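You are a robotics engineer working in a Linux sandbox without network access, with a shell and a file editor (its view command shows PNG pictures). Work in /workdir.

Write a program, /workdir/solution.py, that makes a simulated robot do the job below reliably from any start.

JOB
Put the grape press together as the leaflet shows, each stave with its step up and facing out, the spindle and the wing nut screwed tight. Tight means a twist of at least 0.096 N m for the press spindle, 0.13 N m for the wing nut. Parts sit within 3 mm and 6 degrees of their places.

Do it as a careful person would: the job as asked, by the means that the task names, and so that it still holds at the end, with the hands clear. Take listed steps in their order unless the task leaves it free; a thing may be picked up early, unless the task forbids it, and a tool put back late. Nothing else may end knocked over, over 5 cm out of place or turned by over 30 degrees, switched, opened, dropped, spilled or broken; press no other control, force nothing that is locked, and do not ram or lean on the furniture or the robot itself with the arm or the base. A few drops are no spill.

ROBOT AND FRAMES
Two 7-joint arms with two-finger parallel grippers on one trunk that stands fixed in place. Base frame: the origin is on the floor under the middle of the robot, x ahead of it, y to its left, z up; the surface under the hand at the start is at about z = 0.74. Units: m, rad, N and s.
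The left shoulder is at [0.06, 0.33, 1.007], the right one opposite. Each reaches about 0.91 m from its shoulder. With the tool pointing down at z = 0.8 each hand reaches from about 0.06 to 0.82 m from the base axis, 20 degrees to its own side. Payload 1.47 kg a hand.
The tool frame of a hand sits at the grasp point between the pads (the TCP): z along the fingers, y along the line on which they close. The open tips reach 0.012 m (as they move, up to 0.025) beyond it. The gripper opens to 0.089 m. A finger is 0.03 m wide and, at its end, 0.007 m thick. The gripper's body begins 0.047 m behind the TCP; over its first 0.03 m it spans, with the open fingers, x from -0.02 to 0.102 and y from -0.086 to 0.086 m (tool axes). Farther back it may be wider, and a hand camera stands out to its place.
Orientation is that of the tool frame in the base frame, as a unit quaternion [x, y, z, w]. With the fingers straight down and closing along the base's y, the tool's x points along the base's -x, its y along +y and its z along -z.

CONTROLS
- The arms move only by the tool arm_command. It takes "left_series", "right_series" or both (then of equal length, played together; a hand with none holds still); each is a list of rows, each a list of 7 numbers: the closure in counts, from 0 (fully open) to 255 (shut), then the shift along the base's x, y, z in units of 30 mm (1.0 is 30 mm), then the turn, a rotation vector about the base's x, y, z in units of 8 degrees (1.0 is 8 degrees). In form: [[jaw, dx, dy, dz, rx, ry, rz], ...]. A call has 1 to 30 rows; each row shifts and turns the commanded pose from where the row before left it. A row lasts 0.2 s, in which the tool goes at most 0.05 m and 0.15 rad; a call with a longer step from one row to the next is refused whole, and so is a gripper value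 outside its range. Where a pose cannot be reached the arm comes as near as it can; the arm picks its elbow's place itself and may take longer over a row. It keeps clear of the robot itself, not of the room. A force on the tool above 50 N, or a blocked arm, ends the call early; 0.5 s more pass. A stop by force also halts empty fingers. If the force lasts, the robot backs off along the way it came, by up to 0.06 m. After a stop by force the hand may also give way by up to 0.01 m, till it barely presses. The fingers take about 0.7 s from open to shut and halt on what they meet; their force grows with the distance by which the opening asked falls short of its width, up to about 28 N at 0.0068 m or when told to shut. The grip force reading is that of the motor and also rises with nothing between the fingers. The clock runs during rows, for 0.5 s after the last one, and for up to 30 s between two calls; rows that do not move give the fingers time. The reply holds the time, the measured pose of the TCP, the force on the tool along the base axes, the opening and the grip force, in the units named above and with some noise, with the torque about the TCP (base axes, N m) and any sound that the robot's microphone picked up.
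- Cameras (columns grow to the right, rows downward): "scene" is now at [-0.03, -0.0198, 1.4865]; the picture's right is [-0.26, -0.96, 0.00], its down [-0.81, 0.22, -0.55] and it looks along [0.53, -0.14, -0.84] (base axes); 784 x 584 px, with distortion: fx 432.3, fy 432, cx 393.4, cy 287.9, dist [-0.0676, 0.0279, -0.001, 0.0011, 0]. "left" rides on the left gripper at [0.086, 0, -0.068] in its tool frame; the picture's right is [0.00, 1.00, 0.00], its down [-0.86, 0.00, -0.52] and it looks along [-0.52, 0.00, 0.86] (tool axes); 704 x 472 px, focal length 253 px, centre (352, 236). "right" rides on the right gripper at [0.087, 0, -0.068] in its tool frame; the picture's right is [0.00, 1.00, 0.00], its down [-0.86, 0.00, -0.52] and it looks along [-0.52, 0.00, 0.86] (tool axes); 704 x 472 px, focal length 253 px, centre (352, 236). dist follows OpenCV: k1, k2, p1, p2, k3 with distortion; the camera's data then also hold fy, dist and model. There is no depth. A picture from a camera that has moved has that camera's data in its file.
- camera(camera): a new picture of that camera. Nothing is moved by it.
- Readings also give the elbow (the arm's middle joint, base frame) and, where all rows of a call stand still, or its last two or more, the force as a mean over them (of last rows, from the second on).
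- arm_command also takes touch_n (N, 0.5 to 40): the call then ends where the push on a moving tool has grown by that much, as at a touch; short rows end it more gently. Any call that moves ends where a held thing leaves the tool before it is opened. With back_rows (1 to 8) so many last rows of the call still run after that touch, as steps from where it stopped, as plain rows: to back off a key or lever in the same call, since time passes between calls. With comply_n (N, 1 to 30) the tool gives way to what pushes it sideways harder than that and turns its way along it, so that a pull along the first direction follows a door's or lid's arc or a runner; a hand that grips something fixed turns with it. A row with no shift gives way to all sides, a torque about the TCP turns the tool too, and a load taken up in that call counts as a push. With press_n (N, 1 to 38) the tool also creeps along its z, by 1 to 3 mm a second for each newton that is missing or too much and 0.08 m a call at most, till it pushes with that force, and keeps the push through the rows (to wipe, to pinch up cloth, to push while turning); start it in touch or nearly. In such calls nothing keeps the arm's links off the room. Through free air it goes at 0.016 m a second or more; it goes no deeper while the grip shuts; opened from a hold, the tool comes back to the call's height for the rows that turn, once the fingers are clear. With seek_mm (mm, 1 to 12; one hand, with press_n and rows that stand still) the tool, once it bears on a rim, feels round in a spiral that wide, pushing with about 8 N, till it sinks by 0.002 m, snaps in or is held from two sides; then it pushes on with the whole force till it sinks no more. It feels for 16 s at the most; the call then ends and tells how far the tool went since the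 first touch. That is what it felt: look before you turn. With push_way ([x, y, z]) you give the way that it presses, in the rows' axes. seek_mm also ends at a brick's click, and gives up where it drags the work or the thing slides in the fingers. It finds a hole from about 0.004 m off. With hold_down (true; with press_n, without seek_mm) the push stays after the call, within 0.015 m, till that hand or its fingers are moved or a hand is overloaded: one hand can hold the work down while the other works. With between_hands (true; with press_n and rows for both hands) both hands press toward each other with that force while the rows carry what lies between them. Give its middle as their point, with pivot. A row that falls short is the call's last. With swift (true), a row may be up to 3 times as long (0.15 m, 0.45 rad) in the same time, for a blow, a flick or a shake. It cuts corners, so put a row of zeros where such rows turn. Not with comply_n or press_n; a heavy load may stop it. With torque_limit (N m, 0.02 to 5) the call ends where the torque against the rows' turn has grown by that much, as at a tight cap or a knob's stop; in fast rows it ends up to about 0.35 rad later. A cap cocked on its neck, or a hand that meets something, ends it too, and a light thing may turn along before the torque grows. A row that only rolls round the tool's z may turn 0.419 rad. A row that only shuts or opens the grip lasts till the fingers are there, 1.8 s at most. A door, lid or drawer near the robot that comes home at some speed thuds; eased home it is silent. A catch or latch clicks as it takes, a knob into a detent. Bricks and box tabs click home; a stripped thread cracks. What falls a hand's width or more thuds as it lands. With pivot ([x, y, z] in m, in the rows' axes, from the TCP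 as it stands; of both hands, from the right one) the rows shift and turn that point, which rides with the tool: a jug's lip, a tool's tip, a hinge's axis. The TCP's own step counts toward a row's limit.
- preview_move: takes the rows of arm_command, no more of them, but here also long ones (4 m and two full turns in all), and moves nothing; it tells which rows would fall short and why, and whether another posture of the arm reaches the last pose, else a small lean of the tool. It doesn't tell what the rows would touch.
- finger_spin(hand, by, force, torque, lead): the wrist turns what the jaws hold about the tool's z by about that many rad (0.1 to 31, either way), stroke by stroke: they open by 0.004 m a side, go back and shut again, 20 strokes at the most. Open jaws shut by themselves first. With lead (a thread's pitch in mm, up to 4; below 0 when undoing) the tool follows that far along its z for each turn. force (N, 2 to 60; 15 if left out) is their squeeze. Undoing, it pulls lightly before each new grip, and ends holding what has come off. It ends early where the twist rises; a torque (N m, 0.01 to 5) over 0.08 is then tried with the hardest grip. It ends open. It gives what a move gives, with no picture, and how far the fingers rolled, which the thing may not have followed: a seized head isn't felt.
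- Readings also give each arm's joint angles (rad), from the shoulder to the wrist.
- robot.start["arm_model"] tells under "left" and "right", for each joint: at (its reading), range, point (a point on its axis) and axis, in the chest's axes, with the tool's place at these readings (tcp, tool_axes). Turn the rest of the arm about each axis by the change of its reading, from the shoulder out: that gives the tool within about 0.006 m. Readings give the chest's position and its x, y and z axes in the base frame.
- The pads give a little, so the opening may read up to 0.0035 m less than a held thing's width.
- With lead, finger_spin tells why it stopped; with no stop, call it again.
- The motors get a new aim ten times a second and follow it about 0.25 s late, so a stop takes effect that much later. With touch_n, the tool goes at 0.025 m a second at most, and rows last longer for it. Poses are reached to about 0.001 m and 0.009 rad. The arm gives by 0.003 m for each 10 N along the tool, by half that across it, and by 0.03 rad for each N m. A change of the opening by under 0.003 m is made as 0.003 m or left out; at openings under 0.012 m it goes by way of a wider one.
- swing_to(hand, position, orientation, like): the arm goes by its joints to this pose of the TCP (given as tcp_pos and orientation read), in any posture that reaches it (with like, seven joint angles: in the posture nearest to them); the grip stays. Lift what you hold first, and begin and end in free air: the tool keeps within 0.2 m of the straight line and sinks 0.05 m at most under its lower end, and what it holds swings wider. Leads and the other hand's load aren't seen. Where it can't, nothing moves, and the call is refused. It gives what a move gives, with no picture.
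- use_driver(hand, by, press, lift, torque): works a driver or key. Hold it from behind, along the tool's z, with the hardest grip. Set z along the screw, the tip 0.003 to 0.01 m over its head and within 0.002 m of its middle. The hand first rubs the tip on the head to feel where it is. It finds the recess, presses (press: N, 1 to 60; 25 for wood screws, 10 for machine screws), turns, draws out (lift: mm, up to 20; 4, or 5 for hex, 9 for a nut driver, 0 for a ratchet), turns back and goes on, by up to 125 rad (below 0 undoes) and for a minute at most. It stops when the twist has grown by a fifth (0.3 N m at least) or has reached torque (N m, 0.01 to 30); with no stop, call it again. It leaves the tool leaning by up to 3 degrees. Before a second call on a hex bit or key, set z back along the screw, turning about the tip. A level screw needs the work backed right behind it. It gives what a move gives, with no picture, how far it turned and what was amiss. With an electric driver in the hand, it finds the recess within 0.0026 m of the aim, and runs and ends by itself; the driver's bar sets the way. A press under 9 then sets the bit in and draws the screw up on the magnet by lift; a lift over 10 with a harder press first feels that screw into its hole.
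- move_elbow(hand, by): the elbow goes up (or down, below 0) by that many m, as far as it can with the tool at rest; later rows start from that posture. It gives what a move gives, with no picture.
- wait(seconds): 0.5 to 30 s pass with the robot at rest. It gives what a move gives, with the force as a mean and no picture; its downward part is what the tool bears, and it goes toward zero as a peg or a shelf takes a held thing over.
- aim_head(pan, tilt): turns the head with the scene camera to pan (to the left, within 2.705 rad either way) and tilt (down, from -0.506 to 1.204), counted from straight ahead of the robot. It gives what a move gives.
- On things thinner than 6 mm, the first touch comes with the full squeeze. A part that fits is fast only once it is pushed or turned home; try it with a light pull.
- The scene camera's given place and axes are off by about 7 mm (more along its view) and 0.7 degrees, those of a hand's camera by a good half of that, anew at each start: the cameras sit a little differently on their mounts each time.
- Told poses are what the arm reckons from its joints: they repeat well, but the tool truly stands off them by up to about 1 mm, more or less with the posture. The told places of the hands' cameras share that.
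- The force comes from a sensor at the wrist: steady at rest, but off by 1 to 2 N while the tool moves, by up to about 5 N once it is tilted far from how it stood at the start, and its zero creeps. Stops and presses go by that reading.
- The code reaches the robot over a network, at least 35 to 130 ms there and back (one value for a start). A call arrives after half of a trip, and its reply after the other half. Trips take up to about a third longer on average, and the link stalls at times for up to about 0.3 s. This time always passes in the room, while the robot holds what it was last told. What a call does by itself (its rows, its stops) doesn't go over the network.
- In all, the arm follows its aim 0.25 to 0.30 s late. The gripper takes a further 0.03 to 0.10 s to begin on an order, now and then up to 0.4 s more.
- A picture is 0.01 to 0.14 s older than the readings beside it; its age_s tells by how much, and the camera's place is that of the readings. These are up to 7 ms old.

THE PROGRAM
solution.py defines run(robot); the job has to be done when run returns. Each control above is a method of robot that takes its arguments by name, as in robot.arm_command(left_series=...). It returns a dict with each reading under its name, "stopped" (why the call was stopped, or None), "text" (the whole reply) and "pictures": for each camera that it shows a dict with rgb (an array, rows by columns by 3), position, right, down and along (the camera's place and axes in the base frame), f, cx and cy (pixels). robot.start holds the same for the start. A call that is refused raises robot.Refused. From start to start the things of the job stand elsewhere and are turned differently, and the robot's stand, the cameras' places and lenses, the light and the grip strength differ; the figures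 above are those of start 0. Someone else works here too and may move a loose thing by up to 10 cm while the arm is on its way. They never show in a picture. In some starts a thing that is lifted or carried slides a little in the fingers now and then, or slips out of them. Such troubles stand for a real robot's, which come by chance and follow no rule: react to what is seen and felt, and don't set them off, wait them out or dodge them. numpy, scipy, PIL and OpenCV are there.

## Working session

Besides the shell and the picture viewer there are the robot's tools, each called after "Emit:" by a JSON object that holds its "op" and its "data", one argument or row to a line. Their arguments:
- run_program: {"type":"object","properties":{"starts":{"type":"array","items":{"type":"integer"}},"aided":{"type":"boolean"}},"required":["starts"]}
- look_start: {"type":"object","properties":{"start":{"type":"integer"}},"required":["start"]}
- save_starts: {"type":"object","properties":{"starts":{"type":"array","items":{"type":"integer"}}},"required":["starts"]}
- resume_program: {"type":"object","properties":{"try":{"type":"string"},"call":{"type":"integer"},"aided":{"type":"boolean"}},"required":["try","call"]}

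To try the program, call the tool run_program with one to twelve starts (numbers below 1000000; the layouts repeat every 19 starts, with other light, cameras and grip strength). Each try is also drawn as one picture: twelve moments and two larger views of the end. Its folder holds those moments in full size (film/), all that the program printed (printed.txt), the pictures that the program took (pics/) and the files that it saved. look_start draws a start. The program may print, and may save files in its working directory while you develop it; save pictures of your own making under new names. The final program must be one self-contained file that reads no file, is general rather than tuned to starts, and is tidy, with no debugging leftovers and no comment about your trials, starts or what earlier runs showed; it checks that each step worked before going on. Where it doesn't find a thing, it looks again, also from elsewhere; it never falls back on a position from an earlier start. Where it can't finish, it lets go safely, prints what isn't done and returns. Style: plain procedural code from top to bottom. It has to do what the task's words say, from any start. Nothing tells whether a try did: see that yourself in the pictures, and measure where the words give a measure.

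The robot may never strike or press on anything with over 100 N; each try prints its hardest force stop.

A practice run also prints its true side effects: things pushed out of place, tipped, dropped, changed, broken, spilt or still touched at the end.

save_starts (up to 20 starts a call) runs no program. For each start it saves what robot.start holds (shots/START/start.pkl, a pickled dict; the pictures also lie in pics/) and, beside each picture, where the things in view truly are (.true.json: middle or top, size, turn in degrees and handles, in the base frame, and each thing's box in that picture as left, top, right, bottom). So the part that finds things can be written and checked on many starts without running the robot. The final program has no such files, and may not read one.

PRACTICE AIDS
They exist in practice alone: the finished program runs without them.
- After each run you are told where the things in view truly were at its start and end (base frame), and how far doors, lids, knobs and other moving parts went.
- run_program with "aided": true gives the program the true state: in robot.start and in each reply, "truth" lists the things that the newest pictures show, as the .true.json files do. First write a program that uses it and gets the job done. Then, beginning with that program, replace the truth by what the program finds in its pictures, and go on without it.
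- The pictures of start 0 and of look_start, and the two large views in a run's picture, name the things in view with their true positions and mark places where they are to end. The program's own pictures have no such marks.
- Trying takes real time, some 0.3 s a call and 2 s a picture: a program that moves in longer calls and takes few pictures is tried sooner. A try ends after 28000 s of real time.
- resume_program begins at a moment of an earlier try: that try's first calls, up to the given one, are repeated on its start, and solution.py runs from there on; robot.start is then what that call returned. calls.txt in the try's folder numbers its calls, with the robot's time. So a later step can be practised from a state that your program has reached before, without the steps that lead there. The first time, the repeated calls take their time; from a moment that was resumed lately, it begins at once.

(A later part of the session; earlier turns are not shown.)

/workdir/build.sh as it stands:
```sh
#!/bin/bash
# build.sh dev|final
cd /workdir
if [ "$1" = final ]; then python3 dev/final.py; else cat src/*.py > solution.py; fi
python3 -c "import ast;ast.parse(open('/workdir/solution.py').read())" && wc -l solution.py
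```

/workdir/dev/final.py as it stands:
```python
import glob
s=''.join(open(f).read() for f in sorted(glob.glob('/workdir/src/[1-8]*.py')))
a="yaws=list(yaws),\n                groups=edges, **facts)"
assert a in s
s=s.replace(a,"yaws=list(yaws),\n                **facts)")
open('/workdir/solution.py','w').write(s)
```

```bash
cd /workdir && ./build.sh dev && cp -r src old/src_045; awk 'length>120 {print FILENAME": "FNR}' src/[1-8]*.py
```

```text
1565 solution.py
```

Emit:
{"op": "run_program", "data": {
  "starts": [165,157,124,123,176,177,178,179,180,181,182,183]
}}

```text
start 165: the program ran to its end; ended at 1667 s after 844 calls; force stops 0; side effects: none; picture: runs/045_start165/film.png
truly, at the start (base frame, m): press base middle [0.499, -0.09, 0.774], turned -90.0 degrees; drain disc middle [0.371, -0.503, 0.748], turned -180.0 degrees; pocket hoop middle [0.541, -0.349, 0.751], turned -92.0 degrees; oak stave middle [0.496, 0.337, 0.798], turned -91.0 degrees; oak stave middle [0.495, 0.287, 0.798], turned -91.0 degrees; oak stave middle [0.495, 0.237, 0.798], turned -91.0 degrees; oak stave middle [0.494, 0.187, 0.798], turned -91.0 degrees; oak stave middle [0.493, 0.137, 0.798], turned -91.0 degrees; oak stave middle [0.493, 0.087, 0.798], turned -91.0 degrees; oak stave middle [0.556, 0.336, 0.798], turned -91.0 degrees; oak stave middle [0.555, 0.286, 0.798], turned -91.0 degrees; oak stave middle [0.555, 0.236, 0.798], turned -91.0 degrees; oak stave middle [0.554, 0.186, 0.798], turned -91.0 degrees; oak stave middle [0.553, 0.136, 0.798], turned -91.0 degrees; oak stave middle [0.553, 0.086, 0.798], turned -91.0 degrees; top hoop middle [0.343, 0.148, 0.75], turned 121.0 degrees
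truly, at the end (base frame, m): press base middle [0.499, -0.09, 0.774], turned -90.0 degrees; pocket hoop middle [0.512, -0.09, 0.791], turned -90.0 degrees; oak stave middle [0.548, -0.026, 0.832], turned 150.0 degrees; oak stave middle [0.576, -0.053, 0.832], turned 120.0 degrees; oak stave middle [0.586, -0.09, 0.832], turned 90.0 degrees; oak stave middle [0.576, -0.127, 0.832], turned 60.0 degrees; oak stave middle [0.549, -0.154, 0.832], turned 30.0 degrees; oak stave middle [0.512, -0.164, 0.832], turned 0.0 degrees; oak stave middle [0.448, -0.053, 0.832], turned -120.0 degrees; oak stave middle [0.475, -0.026, 0.832], turned -150.0 degrees; oak stave middle [0.438, -0.09, 0.832], turned -90.0 degrees; oak stave middle [0.512, -0.016, 0.832], turned -180.0 degrees; oak stave middle [0.45, -0.126, 0.833], turned -60.0 degrees; oak stave middle [0.474, -0.154, 0.832], turned -30.0 degrees; top hoop middle [0.512, -0.091, 0.877], turned 149.0 degrees; pressing plate middle [0.512, -0.089, 0.824], turned -23.0 degrees
TROUBLE c73 the drain disc is stuck
TROUBLE c74 the drain disc slipped out of the fingers [372.2 -503.9 949.5|76.8 t0.2]
TROUBLE c421 the stave slipped out of the fingers [459.8 -25.8 1010.4|-117.6 t0.5]
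## doubt c425 stave 0.48
## doubt c428 stave 0.48
## doubt c431 stave 0.48
TROUBLE c431 the stave isn't seen in its seat
## doubt c435 stave 0.42
TROUBLE c435 a stave isn't to be had from its slot
## hunt v477 stave [440.1 12.6 749.1|42.6 t89.2] 0.73 z-0.01
## spot left [380.8 282.2 740.9|-75.0 t0.0] tool [374.0 307.6 818.3|-75.0 t60.0] wt -80
TROUBLE c537 the press isn't seen
TROUBLE c538 the top hoop slipped out of the fingers [419.9 -11.0 965.3|-116.5 t0.7]
## hunt v589 top hoop [468.5 -64.1 812.8|166.3 t17.9] 0.59 z0.95
## spot right [380.8 -458.1 740.1|-150.0 t0.0] tool [456.7 -437.8 773.6|105.0 t0.0] wt 120
END calls 844 cpu 158

start 157: the program ran to its end; ended at 1331 s after 684 calls; force stops 0; side effects: none; picture: runs/045_start157/film.png
truly, at the start (base frame, m): press base middle [0.449, -0.14, 0.774], turned -90.0 degrees; drain disc middle [0.335, -0.63, 0.748], turned -147.0 degrees; pocket hoop middle [0.495, -0.39, 0.751], turned -90.0 degrees; oak stave middle [0.532, 0.268, 0.798], turned -92.0 degrees; oak stave middle [0.53, 0.218, 0.798], turned -92.0 degrees; oak stave middle [0.528, 0.168, 0.798], turned -92.0 degrees; oak stave middle [0.526, 0.118, 0.798], turned -92.0 degrees; oak stave middle [0.524, 0.068, 0.798], turned -92.0 degrees; oak stave middle [0.521, 0.018, 0.798], turned -92.0 degrees; oak stave middle [0.592, 0.266, 0.798], turned -92.0 degrees; oak stave middle [0.59, 0.216, 0.798], turned -92.0 degrees; oak stave middle [0.588, 0.166, 0.798], turned -92.0 degrees; oak stave middle [0.586, 0.116, 0.798], turned -92.0 degrees; oak stave middle [0.584, 0.066, 0.798], turned -92.0 degrees; oak stave middle [0.581, 0.016, 0.798], turned -92.0 degrees; top hoop middle [0.324, 0.099, 0.75], turned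 169.0 degrees
truly, at the end (base frame, m): press base middle [0.449, -0.14, 0.774], turned -90.0 degrees; pocket hoop middle [0.462, -0.139, 0.791], turned -90.0 degrees; oak stave middle [0.398, -0.176, 0.832], turned -60.0 degrees; oak stave middle [0.463, -0.066, 0.832], turned 180.0 degrees; oak stave middle [0.5, -0.076, 0.832], turned 150.0 degrees; oak stave middle [0.536, -0.14, 0.832], turned 90.0 degrees; oak stave middle [0.499, -0.204, 0.832], turned 30.0 degrees; oak stave middle [0.462, -0.214, 0.832], turned 0.0 degrees; oak stave middle [0.425, -0.075, 0.832], turned -150.0 degrees; oak stave middle [0.399, -0.102, 0.832], turned -120.0 degrees; oak stave middle [0.388, -0.139, 0.832], turned -90.0 degrees; oak stave middle [0.425, -0.204, 0.832], turned -30.0 degrees; oak stave middle [0.526, -0.103, 0.832], turned 120.0 degrees; oak stave middle [0.526, -0.177, 0.832], turned 60.0 degrees; top hoop middle [0.462, -0.141, 0.877], turned 93.0 degrees; pressing plate middle [0.461, -0.14, 0.824], turned -10.0 degrees
TROUBLE c72 the fingers missed the drain disc
END calls 684 cpu 72

start 124: the program ran to its end; ended at 1498 s after 775 calls; force stops 0; side effects: none; picture: runs/045_start124/film.png
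truly, at the start (base frame, m): press base middle [0.549, -0.04, 0.774], turned -90.0 degrees; drain disc middle [0.392, -0.526, 0.748], turned 88.0 degrees; pocket hoop middle [0.587, -0.312, 0.751], turned 89.0 degrees; oak stave middle [0.568, 0.429, 0.798], turned -85.0 degrees; oak stave middle [0.572, 0.379, 0.798], turned -85.0 degrees; oak stave middle [0.576, 0.329, 0.798], turned -85.0 degrees; oak stave middle [0.581, 0.279, 0.798], turned -85.0 degrees; oak stave middle [0.585, 0.229, 0.798], turned -85.0 degrees; oak stave middle [0.589, 0.18, 0.798], turned -85.0 degrees; oak stave middle [0.627, 0.434, 0.798], turned -85.0 degrees; oak stave middle [0.632, 0.384, 0.798], turned -85.0 degrees; oak stave middle [0.636, 0.334, 0.798], turned -85.0 degrees; oak stave middle [0.64, 0.284, 0.798], turned -85.0 degrees; oak stave middle [0.645, 0.235, 0.798], turned -85.0 degrees; oak stave middle [0.649, 0.185, 0.798], turned -85.0 degrees; top hoop middle [0.428, 0.234, 0.75], turned -11.0 degrees
truly, at the end (base frame, m): press base middle [0.549, -0.04, 0.774], turned -90.0 degrees; pocket hoop middle [0.562, -0.039, 0.791], turned 90.0 degrees; oak stave middle [0.598, 0.025, 0.832], turned 150.0 degrees; oak stave middle [0.625, -0.002, 0.832], turned 120.0 degrees; oak stave middle [0.636, -0.039, 0.832], turned 90.0 degrees; oak stave middle [0.599, -0.103, 0.832], turned 30.0 degrees; oak stave middle [0.562, -0.114, 0.832], turned 0.0 degrees; oak stave middle [0.627, -0.076, 0.832], turned 60.0 degrees; oak stave middle [0.524, 0.025, 0.832], turned -150.0 degrees; oak stave middle [0.498, -0.003, 0.832], turned -120.0 degrees; oak stave middle [0.488, -0.04, 0.832], turned -90.0 degrees; oak stave middle [0.525, -0.103, 0.832], turned -30.0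 degrees; oak stave middle [0.561, 0.035, 0.832], turned -180.0 degrees; oak stave middle [0.498, -0.077, 0.832], turned -60.0 degrees; top hoop middle [0.562, -0.038, 0.877], turned -68.0 degrees; pressing plate middle [0.563, -0.04, 0.824], turned 82.0 degrees
END calls 775 cpu 83

start 123: the program ran to its end; ended at 1431 s after 721 calls; force stops 0; side effects: none; picture: runs/045_start123/film.png
truly, at the start (base frame, m): press base middle [0.45, -0.04, 0.774], turned -90.0 degrees; drain disc middle [0.303, -0.403, 0.748], turned -97.0 degrees; pocket hoop middle [0.486, -0.3, 0.751], turned -89.0 degrees; oak stave middle [0.618, 0.386, 0.798], turned -100.0 degrees; oak stave middle [0.608, 0.336, 0.798], turned -100.0 degrees; oak stave middle [0.599, 0.287, 0.798], turned -100.0 degrees; oak stave middle [0.59, 0.238, 0.798], turned -100.0 degrees; oak stave middle [0.581, 0.189, 0.798], turned -100.0 degrees; oak stave middle [0.572, 0.14, 0.798], turned -100.0 degrees; oak stave middle [0.677, 0.375, 0.798], turned -100.0 degrees; oak stave middle [0.667, 0.326, 0.798], turned -100.0 degrees; oak stave middle [0.658, 0.276, 0.798], turned -100.0 degrees; oak stave middle [0.649, 0.227, 0.798], turned -100.0 degrees; oak stave middle [0.64, 0.178, 0.798], turned -100.0 degrees; oak stave middle [0.631, 0.129, 0.798], turned -100.0 degrees; top hoop middle [0.437, 0.186, 0.75], turned -85.0 degrees
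truly, at the end (base frame, m): press base middle [0.45, -0.04, 0.774], turned -90.0 degrees; pocket hoop middle [0.462, -0.041, 0.791], turned -91.0 degrees; oak stave middle [0.398, -0.077, 0.832], turned -61.0 degrees; oak stave middle [0.527, -0.004, 0.832], turned 120.0 degrees; oak stave middle [0.536, -0.041, 0.832], turned 90.0 degrees; oak stave middle [0.526, -0.078, 0.832], turned 60.0 degrees; oak stave middle [0.498, -0.105, 0.832], turned 29.0 degrees; oak stave middle [0.462, -0.114, 0.832], turned -1.0 degrees; oak stave middle [0.427, 0.024, 0.832], turned -151.0 degrees; oak stave middle [0.399, -0.003, 0.832], turned -121.0 degrees; oak stave middle [0.389, -0.04, 0.832], turned -91.0 degrees; oak stave middle [0.425, -0.105, 0.832], turned -31.0 degrees; oak stave middle [0.463, 0.033, 0.832], turned 179.0 degrees; oak stave middle [0.5, 0.024, 0.832], turned 149.0 degrees; top hoop middle [0.461, -0.041, 0.877], turned -128.0 degrees; pressing plate middle [0.462, -0.04, 0.824], turned 5.0 degrees
END calls 721 cpu 102

start 176: the program ran to its end; ended at 2623 s after 1206 calls; force stops 0; side effects: none; picture: runs/045_start176/film.png
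truly, at the start (base frame, m): press base middle [0.449, -0.14, 0.774], turned -90.0 degrees; drain disc middle [0.335, -0.63, 0.748], turned -147.0 degrees; pocket hoop middle [0.495, -0.39, 0.751], turned -90.0 degrees; oak stave middle [0.532, 0.268, 0.798], turned -92.0 degrees; oak stave middle [0.53, 0.218, 0.798], turned -92.0 degrees; oak stave middle [0.528, 0.168, 0.798], turned -92.0 degrees; oak stave middle [0.526, 0.118, 0.798], turned -92.0 degrees; oak stave middle [0.524, 0.068, 0.798], turned -92.0 degrees; oak stave middle [0.521, 0.018, 0.798], turned -92.0 degrees; oak stave middle [0.592, 0.266, 0.798], turned -92.0 degrees; oak stave middle [0.59, 0.216, 0.798], turned -92.0 degrees; oak stave middle [0.588, 0.166, 0.798], turned -92.0 degrees; oak stave middle [0.586, 0.116, 0.798], turned -92.0 degrees; oak stave middle [0.584, 0.066, 0.798], turned -92.0 degrees; oak stave middle [0.581, 0.016, 0.798], turned -92.0 degrees; top hoop middle [0.324, 0.099, 0.75], turned 169.0 degrees
truly, at the end (base frame, m): press base middle [0.449, -0.14, 0.774], turned -90.0 degrees; drain disc middle [0.461, -0.139, 0.788], turned -37.0 degrees; pocket hoop middle [0.463, -0.139, 0.791], turned -90.0 degrees; oak stave middle [0.532, 0.268, 0.798], turned -92.0 degrees; oak stave middle [0.462, -0.065, 0.832], turned -180.0 degrees; oak stave middle [0.499, -0.075, 0.832], turned 150.0 degrees; oak stave middle [0.536, -0.139, 0.832], turned 90.0 degrees; oak stave middle [0.499, -0.203, 0.832], turned 30.0 degrees; oak stave middle [0.399, -0.102, 0.832], turned 60.0 degrees; oak stave middle [0.592, 0.266, 0.798], turned -92.0 degrees; oak stave middle [0.388, -0.14, 0.832], turned -90.0 degrees; oak stave middle [0.398, -0.176, 0.832], turned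 -60.0 degrees; oak stave middle [0.394, -0.404, 0.746], turned 172.0 degrees; oak stave middle [0.526, -0.102, 0.832], turned 120.0 degrees; oak stave middle [0.526, -0.176, 0.832], turned 60.0 degrees; top hoop middle [0.324, 0.099, 0.75], turned 169.0 degrees
## doubt c112 stave 0.42
TROUBLE c112 a stave isn't to be had from its slot
## doubt c140 stave 0.42
TROUBLE c140 a stave isn't to be had from its slot
## hunt v394 stave [422.2 -195.0 780.3|59.3 t3.4] 0.45 z1.00
## hunt v412 stave [460.1 -207.3 780.0|91.6 t1.1] 0.51 z1.00
## spot right [410.9 -310.6 739.7|-135.0 t0.0] tool [413.4 -313.0 829.4|135.0 t8.0] wt 132
## doubt c452 stave 0.48
## doubt c455 stave 0.48
TROUBLE c455 the stave's step faces inward
## doubt c457 stave 0.48
TROUBLE c457 the stave's step faces inward
## hunt v475 stave [516.5 -221.8 783.4|121.3 t16.9] 0.38 z0.96
## hunt v493 stave [424.6 -196.4 779.7|60.6 t1.8] 0.44 z1.00
## hunt v511 stave [591.1 -492.9 798.3|-0.0 t61.9] 0.40 z-0.47
## hunt v529 stave [427.6 -198.4 779.7|59.7 t0.5] 0.49 z1.00
## spot right [411.3 -309.6 739.7|45.0 t0.0] tool [408.8 -307.1 829.4|135.0 t8.0] wt 131
TROUBLE c690 the stave doesn't go in
## hunt v718 stave [383.8 -276.0 757.2|-135.6 t87.2] 0.61 z-0.05
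## spot right [374.3 -506.4 753.4|135.0 t90.0] tool [387.1 -493.6 770.3|45.0 t0.0] wt 72
## hunt v757 stave [375.6 -506.3 753.7|134.8 t89.7] 0.64 z0.01
## spot right [331.5 -469.2 739.7|180.0 t0.0] tool [331.5 -490.3 817.2|90.0 t60.0] wt 106
TROUBLE c916 the stave doesn't go in
## hunt v944 stave [331.3 -520.7 753.6|-179.8 t89.2] 0.60 z0.01
## spot right [331.9 -469.2 739.7|0.0 t0.0] tool [331.9 -490.3 817.2|90.0 t60.0] wt 106
TROUBLE c1094 the stave doesn't go in
## hunt v1122 stave [385.6 -455.5 745.9|162.8 t89.3] 0.68 z0.01
## spot right [332.4 -509.1 739.7|30.0 t0.0] tool [309.6 -522.2 817.1|30.0 t60.0] wt 78
TROUBLE c1128 the fingers missed the stave
## hunt v1147 stave [385.8 -455.6 746.0|161.0 t89.3] 0.69 z0.01
## spot right [332.4 -509.1 739.7|30.0 t0.0] tool [309.6 -522.2 817.1|30.0 t60.0] wt 78
TROUBLE c1153 the fingers missed the stave
## hunt v1172 stave [385.9 -455.6 746.3|163.2 t89.4] 0.69 z0.01
## spot right [332.4 -509.1 739.7|30.0 t0.0] tool [309.6 -522.2 817.1|30.0 t60.0] wt 78
TROUBLE c1178 the fingers missed the stave
## hunt v1197 stave [385.6 -455.5 744.8|152.6 t88.8] 0.69 z0.02
## spot right [332.4 -509.1 739.7|30.0 t0.0] tool [309.6 -522.2 817.1|30.0 t60.0] wt 78
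TROUBLE c1203 the fingers missed the stave
Not done, because the fingers missed the stave: the front staves, the top hoop, the spindle, the pressing plate, the first block, the second block, the wing nut.
END calls 1206 cpu 558

start 177: the program ran to its end; ended at 1668 s after 852 calls; force stops 0; side effects: none; picture: runs/045_start177/film.png
truly, at the start (base frame, m): press base middle [0.549, -0.04, 0.774], turned -90.0 degrees; drain disc middle [0.387, -0.46, 0.748], turned -117.0 degrees; pocket hoop middle [0.592, -0.313, 0.751], turned -90.0 degrees; oak stave middle [0.584, 0.38, 0.798], turned -89.0 degrees; oak stave middle [0.585, 0.33, 0.798], turned -89.0 degrees; oak stave middle [0.585, 0.28, 0.798], turned -89.0 degrees; oak stave middle [0.586, 0.23, 0.798], turned -89.0 degrees; oak stave middle [0.586, 0.18, 0.798], turned -89.0 degrees; oak stave middle [0.587, 0.13, 0.798], turned -89.0 degrees; oak stave middle [0.644, 0.38, 0.798], turned -89.0 degrees; oak stave middle [0.645, 0.33, 0.798], turned -89.0 degrees; oak stave middle [0.645, 0.28, 0.798], turned -89.0 degrees; oak stave middle [0.646, 0.23, 0.798], turned -89.0 degrees; oak stave middle [0.646, 0.18, 0.798], turned -89.0 degrees; oak stave middle [0.647, 0.13, 0.798], turned -89.0 degrees; top hoop middle [0.447, 0.2, 0.75], turned -90.0 degrees
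truly, at the end (base frame, m): press base middle [0.549, -0.04, 0.774], turned -90.0 degrees; pocket hoop middle [0.562, -0.039, 0.791], turned -90.0 degrees; oak stave middle [0.6, 0.024, 0.832], turned 150.0 degrees; oak stave middle [0.626, -0.003, 0.832], turned 120.0 degrees; oak stave middle [0.636, -0.04, 0.832], turned 90.0 degrees; oak stave middle [0.599, -0.104, 0.832], turned 30.0 degrees; oak stave middle [0.562, -0.114, 0.832], turned 0.0 degrees; oak stave middle [0.626, -0.077, 0.832], turned 60.0 degrees; oak stave middle [0.525, 0.024, 0.832], turned -151.0 degrees; oak stave middle [0.498, -0.002, 0.832], turned -121.0 degrees; oak stave middle [0.488, -0.039, 0.832], turned -90.0 degrees; oak stave middle [0.525, -0.103, 0.832], turned -30.0 degrees; oak stave middle [0.562, 0.034, 0.832], turned 180.0 degrees; oak stave middle [0.498, -0.076, 0.832], turned -60.0 degrees; top hoop middle [0.562, -0.041, 0.877], turned -121.0 degrees; pressing plate middle [0.561, -0.039, 0.824], turned -37.0 degrees
TROUBLE c742 the fingers missed the block
END calls 852 cpu 82

start 178: the program ran to its end; ended at 1515 s after 745 calls; force stops 0; side effects: none; picture: runs/045_start178/film.png
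truly, at the start (base frame, m): press base middle [0.549, -0.09, 0.774], turned -90.0 degrees; drain disc middle [0.41, -0.57, 0.748], turned 0.0 degrees; pocket hoop middle [0.595, -0.324, 0.751], turned -90.0 degrees; oak stave middle [0.685, 0.35, 0.798], turned -100.0 degrees; oak stave middle [0.676, 0.3, 0.798], turned -100.0 degrees; oak stave middle [0.667, 0.251, 0.798], turned -100.0 degrees; oak stave middle [0.658, 0.202, 0.798], turned -100.0 degrees; oak stave middle [0.649, 0.153, 0.798], turned -100.0 degrees; oak stave middle [0.64, 0.104, 0.798], turned -100.0 degrees; oak stave middle [0.744, 0.339, 0.798], turned -100.0 degrees; oak stave middle [0.735, 0.29, 0.798], turned -100.0 degrees; oak stave middle [0.726, 0.24, 0.798], turned -100.0 degrees; oak stave middle [0.717, 0.191, 0.798], turned -100.0 degrees; oak stave middle [0.708, 0.142, 0.798], turned -100.0 degrees; oak stave middle [0.699, 0.093, 0.798], turned -100.0 degrees; top hoop middle [0.509, 0.133, 0.75], turned 174.0 degrees
truly, at the end (base frame, m): press base middle [0.549, -0.09, 0.774], turned -90.0 degrees; pocket hoop middle [0.562, -0.089, 0.791], turned -90.0 degrees; oak stave middle [0.525, -0.153, 0.832], turned -30.0 degrees; oak stave middle [0.625, -0.052, 0.832], turned 120.0 degrees; oak stave middle [0.636, -0.089, 0.832], turned 90.0 degrees; oak stave middle [0.625, -0.126, 0.832], turned 60.0 degrees; oak stave middle [0.598, -0.153, 0.832], turned 30.0 degrees; oak stave middle [0.561, -0.163, 0.832], turned 0.0 degrees; oak stave middle [0.525, -0.025, 0.832], turned -150.0 degrees; oak stave middle [0.497, -0.052, 0.832], turned -120.0 degrees; oak stave middle [0.487, -0.089, 0.832], turned -90.0 degrees; oak stave middle [0.498, -0.126, 0.832],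 turned -60.0 degrees; oak stave middle [0.561, -0.015, 0.832], turned 180.0 degrees; oak stave middle [0.598, -0.025, 0.832], turned 150.0 degrees; top hoop middle [0.563, -0.089, 0.877], turned 146.0 degrees; pressing plate middle [0.562, -0.089, 0.824], turned -15.0 degrees
END calls 744 cpu 106

start 179: the program ran to its end; ended at 1342 s after 653 calls; force stops 0; side effects: none; picture: runs/045_start179/film.png
truly, at the start (base frame, m): press base middle [0.499, -0.04, 0.774], turned -90.0 degrees; drain disc middle [0.365, -0.503, 0.748], turned -17.0 degrees; pocket hoop middle [0.533, -0.273, 0.751], turned -88.0 degrees; oak stave middle [0.626, 0.402, 0.798], turned -101.0 degrees; oak stave middle [0.617, 0.353, 0.798], turned -101.0 degrees; oak stave middle [0.607, 0.304, 0.798], turned -101.0 degrees; oak stave middle [0.598, 0.254, 0.798], turned -101.0 degrees; oak stave middle [0.589, 0.205, 0.798], turned -101.0 degrees; oak stave middle [0.58, 0.156, 0.798], turned -101.0 degrees; oak stave middle [0.685, 0.391, 0.798], turned -101.0 degrees; oak stave middle [0.676, 0.342, 0.798], turned -101.0 degrees; oak stave middle [0.666, 0.292, 0.798], turned -101.0 degrees; oak stave middle [0.657, 0.243, 0.798], turned -101.0 degrees; oak stave middle [0.648, 0.194, 0.798], turned -101.0 degrees; oak stave middle [0.639, 0.145, 0.798], turned -101.0 degrees; top hoop middle [0.348, 0.214, 0.75], turned 57.0 degrees
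truly, at the end (base frame, m): press base middle [0.499, -0.04, 0.774], turned -90.0 degrees; pocket hoop middle [0.511, -0.039, 0.791], turned -90.0 degrees; oak stave middle [0.447, -0.076, 0.832], turned -60.0 degrees; oak stave middle [0.548, 0.025, 0.832], turned 150.0 degrees; oak stave middle [0.586, -0.039, 0.832], turned 90.0 degrees; oak stave middle [0.576, -0.076, 0.832], turned 60.0 degrees; oak stave middle [0.549, -0.103, 0.832], turned 30.0 degrees; oak stave middle [0.512, -0.113, 0.832], turned 0.0 degrees; oak stave middle [0.474, 0.024, 0.832], turned -151.0 degrees; oak stave middle [0.447, -0.003, 0.832], turned -120.0 degrees; oak stave middle [0.437, -0.039, 0.832], turned -90.0 degrees; oak stave middle [0.475, -0.104, 0.832], turned -30.0 degrees; oak stave middle [0.511, 0.035, 0.832], turned -180.0 degrees; oak stave middle [0.575, -0.002, 0.832], turned 120.0 degrees; top hoop middle [0.512, -0.039, 0.877], turned -44.0 degrees; pressing plate middle [0.512, -0.04, 0.824], turned -26.0 degrees
END calls 653 cpu 107

start 180: the program ran to its end; ended at 1348 s after 639 calls; force stops 0; side effects: none; picture: runs/045_start180/film.png
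truly, at the start (base frame, m): press base middle [0.45, -0.04, 0.774], turned -90.0 degrees; drain disc middle [0.303, -0.402, 0.748], turned -97.0 degrees; pocket hoop middle [0.486, -0.3, 0.751], turned -89.0 degrees; oak stave middle [0.617, 0.386, 0.798], turned -100.0 degrees; oak stave middle [0.608, 0.337, 0.798], turned -100.0 degrees; oak stave middle [0.599, 0.287, 0.798], turned -100.0 degrees; oak stave middle [0.59, 0.238, 0.798], turned -100.0 degrees; oak stave middle [0.581, 0.189, 0.798], turned -100.0 degrees; oak stave middle [0.572, 0.14, 0.798], turned -100.0 degrees; oak stave middle [0.676, 0.375, 0.798], turned -100.0 degrees; oak stave middle [0.667, 0.326, 0.798], turned -100.0 degrees; oak stave middle [0.658, 0.277, 0.798], turned -100.0 degrees; oak stave middle [0.649, 0.227, 0.798], turned -100.0 degrees; oak stave middle [0.64, 0.178, 0.798], turned -100.0 degrees; oak stave middle [0.631, 0.129, 0.798], turned -100.0 degrees; top hoop middle [0.437, 0.186, 0.75], turned -85.0 degrees
truly, at the end (base frame, m): press base middle [0.449, -0.04, 0.774], turned -90.0 degrees; pocket hoop middle [0.462, -0.04, 0.791], turned -90.0 degrees; oak stave middle [0.397, -0.076, 0.832], turned -61.0 degrees; oak stave middle [0.525, -0.003, 0.832], turned 120.0 degrees; oak stave middle [0.535, -0.04, 0.832], turned 90.0 degrees; oak stave middle [0.525, -0.077, 0.832], turned 60.0 degrees; oak stave middle [0.498, -0.104, 0.832], turned 30.0 degrees; oak stave middle [0.461, -0.114, 0.832], turned 0.0 degrees; oak stave middle [0.425, 0.025, 0.832], turned -151.0 degrees; oak stave middle [0.397, -0.002, 0.832], turned -119.0 degrees; oak stave middle [0.387, -0.039, 0.832], turned -90.0 degrees; oak stave middle [0.424, -0.104, 0.832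], turned -30.0 degrees; oak stave middle [0.462, 0.034, 0.832], turned 180.0 degrees; oak stave middle [0.499, 0.024, 0.832], turned 150.0 degrees; top hoop middle [0.462, -0.04, 0.877], turned -134.0 degrees; pressing plate middle [0.461, -0.04, 0.824], turned 1.0 degrees
END calls 639 cpu 100

start 181: the program ran to its end; ended at 1461 s after 738 calls; force stops 0; side effects: none; picture: runs/045_start181/film.png
truly, at the start (base frame, m): press base middle [0.549, -0.04, 0.774], turned -90.0 degrees; drain disc middle [0.392, -0.526, 0.748], turned 88.0 degrees; pocket hoop middle [0.587, -0.312, 0.751], turned 89.0 degrees; oak stave middle [0.568, 0.429, 0.798], turned -85.0 degrees; oak stave middle [0.572, 0.379, 0.798], turned -85.0 degrees; oak stave middle [0.576, 0.329, 0.798], turned -85.0 degrees; oak stave middle [0.581, 0.279, 0.798], turned -85.0 degrees; oak stave middle [0.585, 0.229, 0.798], turned -85.0 degrees; oak stave middle [0.589, 0.18, 0.798], turned -85.0 degrees; oak stave middle [0.627, 0.434, 0.798], turned -85.0 degrees; oak stave middle [0.632, 0.384, 0.798], turned -85.0 degrees; oak stave middle [0.636, 0.334, 0.798], turned -85.0 degrees; oak stave middle [0.64, 0.284, 0.798], turned -85.0 degrees; oak stave middle [0.645, 0.235, 0.798], turned -85.0 degrees; oak stave middle [0.649, 0.185, 0.798], turned -85.0 degrees; top hoop middle [0.428, 0.234, 0.75], turned -11.0 degrees
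truly, at the end (base frame, m): press base middle [0.549, -0.04, 0.774], turned -90.0 degrees; pocket hoop middle [0.561, -0.041, 0.791], turned 90.0 degrees; oak stave middle [0.598, 0.023, 0.832], turned 150.0 degrees; oak stave middle [0.625, -0.004, 0.832], turned 120.0 degrees; oak stave middle [0.635, -0.04, 0.832], turned 90.0 degrees; oak stave middle [0.598, -0.105, 0.832], turned 30.0 degrees; oak stave middle [0.561, -0.114, 0.832], turned 0.0 degrees; oak stave middle [0.625, -0.078, 0.832], turned 60.0 degrees; oak stave middle [0.524, 0.023, 0.832], turned -150.0 degrees; oak stave middle [0.497, -0.004, 0.832], turned -120.0 degrees; oak stave middle [0.487, -0.04, 0.832], turned -90.0 degrees; oak stave middle [0.524, -0.105, 0.832], turned -30.0 degrees; oak stave middle [0.561, 0.033, 0.832], turned 180.0 degrees; oak stave middle [0.497, -0.077, 0.832], turned -60.0 degrees; top hoop middle [0.56, -0.041, 0.877], turned -74.0 degrees; pressing plate middle [0.561, -0.04, 0.824], turned 95.0 degrees
END calls 738 cpu 83

start 182: the program ran to its end; ended at 1261 s after 628 calls; force stops 0; side effects: none; picture: runs/045_start182/film.png
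truly, at the start (base frame, m): press base middle [0.499, -0.04, 0.774], turned -90.0 degrees; drain disc middle [0.349, -0.401, 0.748], turned 85.0 degrees; pocket hoop middle [0.535, -0.297, 0.751], turned -93.0 degrees; oak stave middle [0.6, 0.412, 0.798], turned -103.0 degrees; oak stave middle [0.588, 0.364, 0.798], turned -103.0 degrees; oak stave middle [0.577, 0.315, 0.798], turned -103.0 degrees; oak stave middle [0.565, 0.266, 0.798], turned -103.0 degrees; oak stave middle [0.554, 0.218, 0.798], turned -103.0 degrees; oak stave middle [0.542, 0.169, 0.798], turned -103.0 degrees; oak stave middle [0.658, 0.399, 0.798], turned -103.0 degrees; oak stave middle [0.647, 0.35, 0.798], turned -103.0 degrees; oak stave middle [0.635, 0.301, 0.798], turned -103.0 degrees; oak stave middle [0.624, 0.253, 0.798], turned -103.0 degrees; oak stave middle [0.612, 0.204, 0.798], turned -103.0 degrees; oak stave middle [0.601, 0.155, 0.798], turned -103.0 degrees; top hoop middle [0.392, 0.185, 0.75], turned 3.0 degrees
truly, at the end (base frame, m): press base middle [0.499, -0.04, 0.774], turned -90.0 degrees; pocket hoop middle [0.512, -0.039, 0.791], turned -90.0 degrees; oak stave middle [0.437, -0.039, 0.832], turned -90.0 degrees; oak stave middle [0.512, 0.034, 0.832], turned 180.0 degrees; oak stave middle [0.585, -0.04, 0.832], turned 90.0 degrees; oak stave middle [0.576, -0.077, 0.832], turned 60.0 degrees; oak stave middle [0.548, -0.104, 0.832], turned 30.0 degrees; oak stave middle [0.511, -0.114, 0.832], turned 0.0 degrees; oak stave middle [0.475, 0.025, 0.832], turned -151.0 degrees; oak stave middle [0.447, -0.002, 0.832], turned -120.0 degrees; oak stave middle [0.447, -0.077, 0.832], turned -60.0 degrees; oak stave middle [0.474, -0.104, 0.832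], turned -30.0 degrees; oak stave middle [0.549, 0.024, 0.832], turned 150.0 degrees; oak stave middle [0.575, -0.003, 0.832], turned 120.0 degrees; top hoop middle [0.511, -0.039, 0.877], turned -73.0 degrees; pressing plate middle [0.512, -0.04, 0.824], turned -12.0 degrees
END calls 628 cpu 79

start 183: the program ran to its end; ended at 171 s after 80 calls; force stops 0; side effects: none; picture: runs/045_start183/film.png
truly, at the start (base frame, m): press base middle [0.545, -0.036, 0.774], turned -92.0 degrees; drain disc middle [0.447, -0.519, 0.748], turned 6.0 degrees; pocket hoop middle [0.583, -0.295, 0.751], turned -88.0 degrees; oak stave middle [0.626, 0.389, 0.798], turned -96.0 degrees; oak stave middle [0.621, 0.339, 0.798], turned -96.0 degrees; oak stave middle [0.615, 0.289, 0.798], turned -96.0 degrees; oak stave middle [0.61, 0.24, 0.798], turned -96.0 degrees; oak stave middle [0.605, 0.19, 0.798], turned -96.0 degrees; oak stave middle [0.599, 0.14, 0.798], turned -96.0 degrees; oak stave middle [0.686, 0.382, 0.798], turned -96.0 degrees; oak stave middle [0.68, 0.332, 0.798], turned -96.0 degrees; oak stave middle [0.675, 0.283, 0.798], turned -96.0 degrees; oak stave middle [0.67, 0.233, 0.798], turned -96.0 degrees; oak stave middle [0.664, 0.183, 0.798], turned -96.0 degrees; oak stave middle [0.659, 0.134, 0.798], turned -96.0 degrees; top hoop middle [0.46, 0.21, 0.75], turned 173.0 degrees
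truly, at the end (base frame, m): press base middle [0.545, -0.036, 0.774], turned -92.0 degrees; drain disc middle [0.447, -0.519, 0.748], turned 6.0 degrees; pocket hoop middle [0.583, -0.295, 0.751], turned -88.0 degrees; oak stave middle [0.626, 0.389, 0.798], turned -96.0 degrees; oak stave middle [0.621, 0.339, 0.798], turned -96.0 degrees; oak stave middle [0.615, 0.289, 0.798], turned -96.0 degrees; oak stave middle [0.61, 0.24, 0.798], turned -96.0 degrees; oak stave middle [0.605, 0.19, 0.798], turned -96.0 degrees; oak stave middle [0.599, 0.14, 0.798], turned -96.0 degrees; oak stave middle [0.686, 0.382, 0.798], turned -96.0 degrees; oak stave middle [0.68, 0.332, 0.798], turned -96.0 degrees; oak stave middle [0.675, 0.283, 0.798], turned -96.0 degrees; oak stave middle [0.67, 0.233, 0.798], turned -96.0 degrees; oak stave middle [0.664, 0.183, 0.798], turned -96.0 degrees; oak stave middle [0.659, 0.134, 0.798], turned -96.0 degrees; top hoop middle [0.46, 0.21, 0.75], turned 173.0 degrees
CRASH error("OpenCV(4.12.0) /io/opencv/modules/imgproc/src/imgwarp.cpp:1703: error: (-215:Assertion failed) !_map1.empty() in function 'remap'\n")
END calls 80 cpu 81
```

```bash
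cd /workdir && ls runs | tail -20 && wc -l src/*.py && tail -60 runs/045_start183/log.txt
```

```text
040_start13
040_start5
040_start6
040_start8
041_start166
042_start171
043_start171
044_start171
045_start123
045_start124
045_start157
045_start165
045_start176
045_start177
045_start178
045_start179
045_start180
045_start181
045_start182
045_start183
   81 src/10_head.py
  203 src/20_shapes.py
  186 src/30_vision.py
  181 src/40_motion.py
  169 src/50_find.py
  265 src/60_handle.py
  141 src/65_fallen.py
  226 src/70_job.py
  113 src/99_hook.py
 1565 total
   FIT v67 candidates/refit pocket hoop [559.8 -290.8 740.2|-6.9 t0.0] q0.43 moved [-0.1 0.2 -0.1|0.1 t0.0]
   FIT v67 candidates/refit pocket hoop [568.2 -278.1 740.3|46.6 t0.0] q0.44 moved [0.2 -0.3 0.1|0.6 t0.0]
 c68 140 r travel/swing [538.0 -276.7 1051.4|0.0 t25.0] F[-0.3, 0.3, 0.5] T[-0.05, 0.0, -0.03] w88.8 
   FIT v70 candidates/refit pocket hoop [583.2 -293.2 740.1|2.1 t0.0] q0.66 moved [-0.5 0.5 -0.2|0.1 t0.0]
   FIT v70 candidates/refit pocket hoop [571.1 -311.7 740.2|-66.1 t0.0] q0.44 moved [-0.8 0.8 -0.1|-0.1 t0.0]
   FIT v70 candidates/refit pocket hoop [561.7 -295.0 740.3|-10.9 t0.0] q0.43 moved [1.1 -0.1 0.0|1.1 t0.0]
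 c71 150 r travel/swing [369.7 -277.4 1050.3|0.1 t17.9] F[-0.4, 0.3, 0.7] T[-0.05, -0.03, -0.02] w88.8 
   FIT v73 candidates/refit pocket hoop [583.0 -293.6 739.8|1.8 t0.0] q0.74 moved [-0.0 -0.6 -0.5|-0.2 t0.0]
   FIT v73 candidates/refit pocket hoop [552.3 -293.3 740.1|-17.1 t0.0] q0.41 moved [0.4 -0.2 -0.2|-0.1 t0.0]
   FIT v73 candidates/refit pocket hoop [565.7 -276.9 740.1|73.2 t0.0] q0.44 moved [-0.6 -0.9 -0.2|-0.8 t0.0]
 c74 159 r travel/swing [300.0 -460.2 1100.0|0.1 t0.4] F[0.3, -0.2, 0.9] T[0.02, 0.05, -0.01] w88.8 
 c75 160 l travel/swing [418.2 322.8 1051.2|-0.2 t24.7] F[-0.5, 0.8, 1.0] T[-0.12, 0.0, -0.09] w88.8 
   FIT v77 candidates/refit pocket hoop [726.8 236.6 741.0|-6.2 t0.0] q0.50 moved [-0.7 0.8 0.0|-0.2 t0.0]
   FIT v77 candidates/refit pocket hoop [721.2 175.7 741.0|-2.0 t0.0] q0.46 moved [-0.2 -0.0 0.0|-0.0 t0.0]
   FIT v77 candidates/refit pocket hoop [564.5 155.3 740.7|25.0 t0.0] q0.41 moved [-0.1 -0.5 -0.3|0.0 t0.0]
 c78 170 l travel/swing [597.3 263.9 1051.5|-0.2 t25.0] F[-0.1, 0.8, 1.0] T[-0.11, 0.03, -0.09] w88.8 
   FIT v80 candidates/refit pocket hoop [396.7 -132.2 741.0|-0.9 t0.0] q0.32 moved [0.2 -1.7 -0.0|0.1 t0.0]
TB Traceback (most recent call last):
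  File "solution.py", line 1561, in run
    _run(r)
    ~~~~^^^
  File "solution.py", line 1443, in run
    fault = attempt(step, *arguments)
  File "solution.py", line 22, in attempt
    step(*arguments)
    ~~~~^^^^^^^^^^^^
  File "solution.py", line 1544, in f
    step(*a)
    ~~~~^^^^
  File "solution.py", line 1407, in get_ready
    survey([POCKET_HOOP, PLATE, DISC, STAND, NUT], "right")
    ~~~~~~^^^^^^^^^^^^^^^^^^^^^^^^^^^^^^^^^^^^^^^^^^^^^^^^^
  File "solution.py", line 751, in survey
    for worth, pose in scan(view, thing["part"], view["tool"], 0.42, but=thing)[:1]:
                       ~~~~^^^^^^^^^^^^^^^^^^^^^^^^^^^^^^^^^^^^^^^^^^^^^^^^^^^^
  File "solution.py", line 730, in scan
    for pose, seen in candidates(view, part, centre, span, but):
                      ~~~~~~~~~~^^^^^^^^^^^^^^^^^^^^^^^^^^^^^^^
  File "solution.py", line 724, in candidates
    yield refit(view, part, pose_of(places[best], part["yaws"][which[best]]), 0.004)
          ~~~~~^^^^^^^^^^^^^^^^^^^^^^^^^^^^^^^^^^^^^^^^^^^^^^^^^^^^^^^^^^^^^^^^^^^^^
  File "solution.py", line 695, in refit
    pose = max((pose @ pose_of(yaw=turn) for turn in range(-60, 91, 30)),
               key=lambda turned: agreement(view, EARS, turned, view["solids"]))
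  File "solution.py", line 696, in <lambda>
    key=lambda turned: agreement(view, EARS, turned, view["solids"]))
                       ~~~~~~~~~^^^^^^^^^^^^^^^^^^^^^^^^^^^^^^^^^^^^
  File "solution.py", line 384, in agreement
    return edge_scores(view, part, pose, pose[None, :3, 3], solids)[0]
           ~~~~~~~~~~~^^^^^^^^^^^^^^^^^^^^^^^^^^^^^^^^^^^^^^^^^^^^^
  File "solution.py", line 378, in edge_scores
    scores = [edge_agreement(view, *(samples[:3, None] + shift.T[..., None]), *samples[3:]).sum(1)
              ~~~~~~~~~~~~~~^^^^^^^^^^^^^^^^^^^^^^^^^^^^^^^^^^^^^^^^^^^^^^^^^^^^^^^^^^^^^^^
  File "solution.py", line 367, in edge_agreement
    seen = cv2.remap(edge_field(view), u * f + cx, v * f + cy, cv2.INTER_LINEAR)
cv2.error: OpenCV(4.12.0) /io/opencv/modules/imgproc/src/imgwarp.cpp:1703: error: (-215:Assertion failed) !_map1.empty() in function 'remap'


CRASH error("OpenCV(4.12.0) /io/opencv/modules/imgproc/src/imgwarp.cpp:1703: error: (-215:Assertion failed) !_map1.empty() in function 'remap'\n")
END calls 80 cpu 81
```

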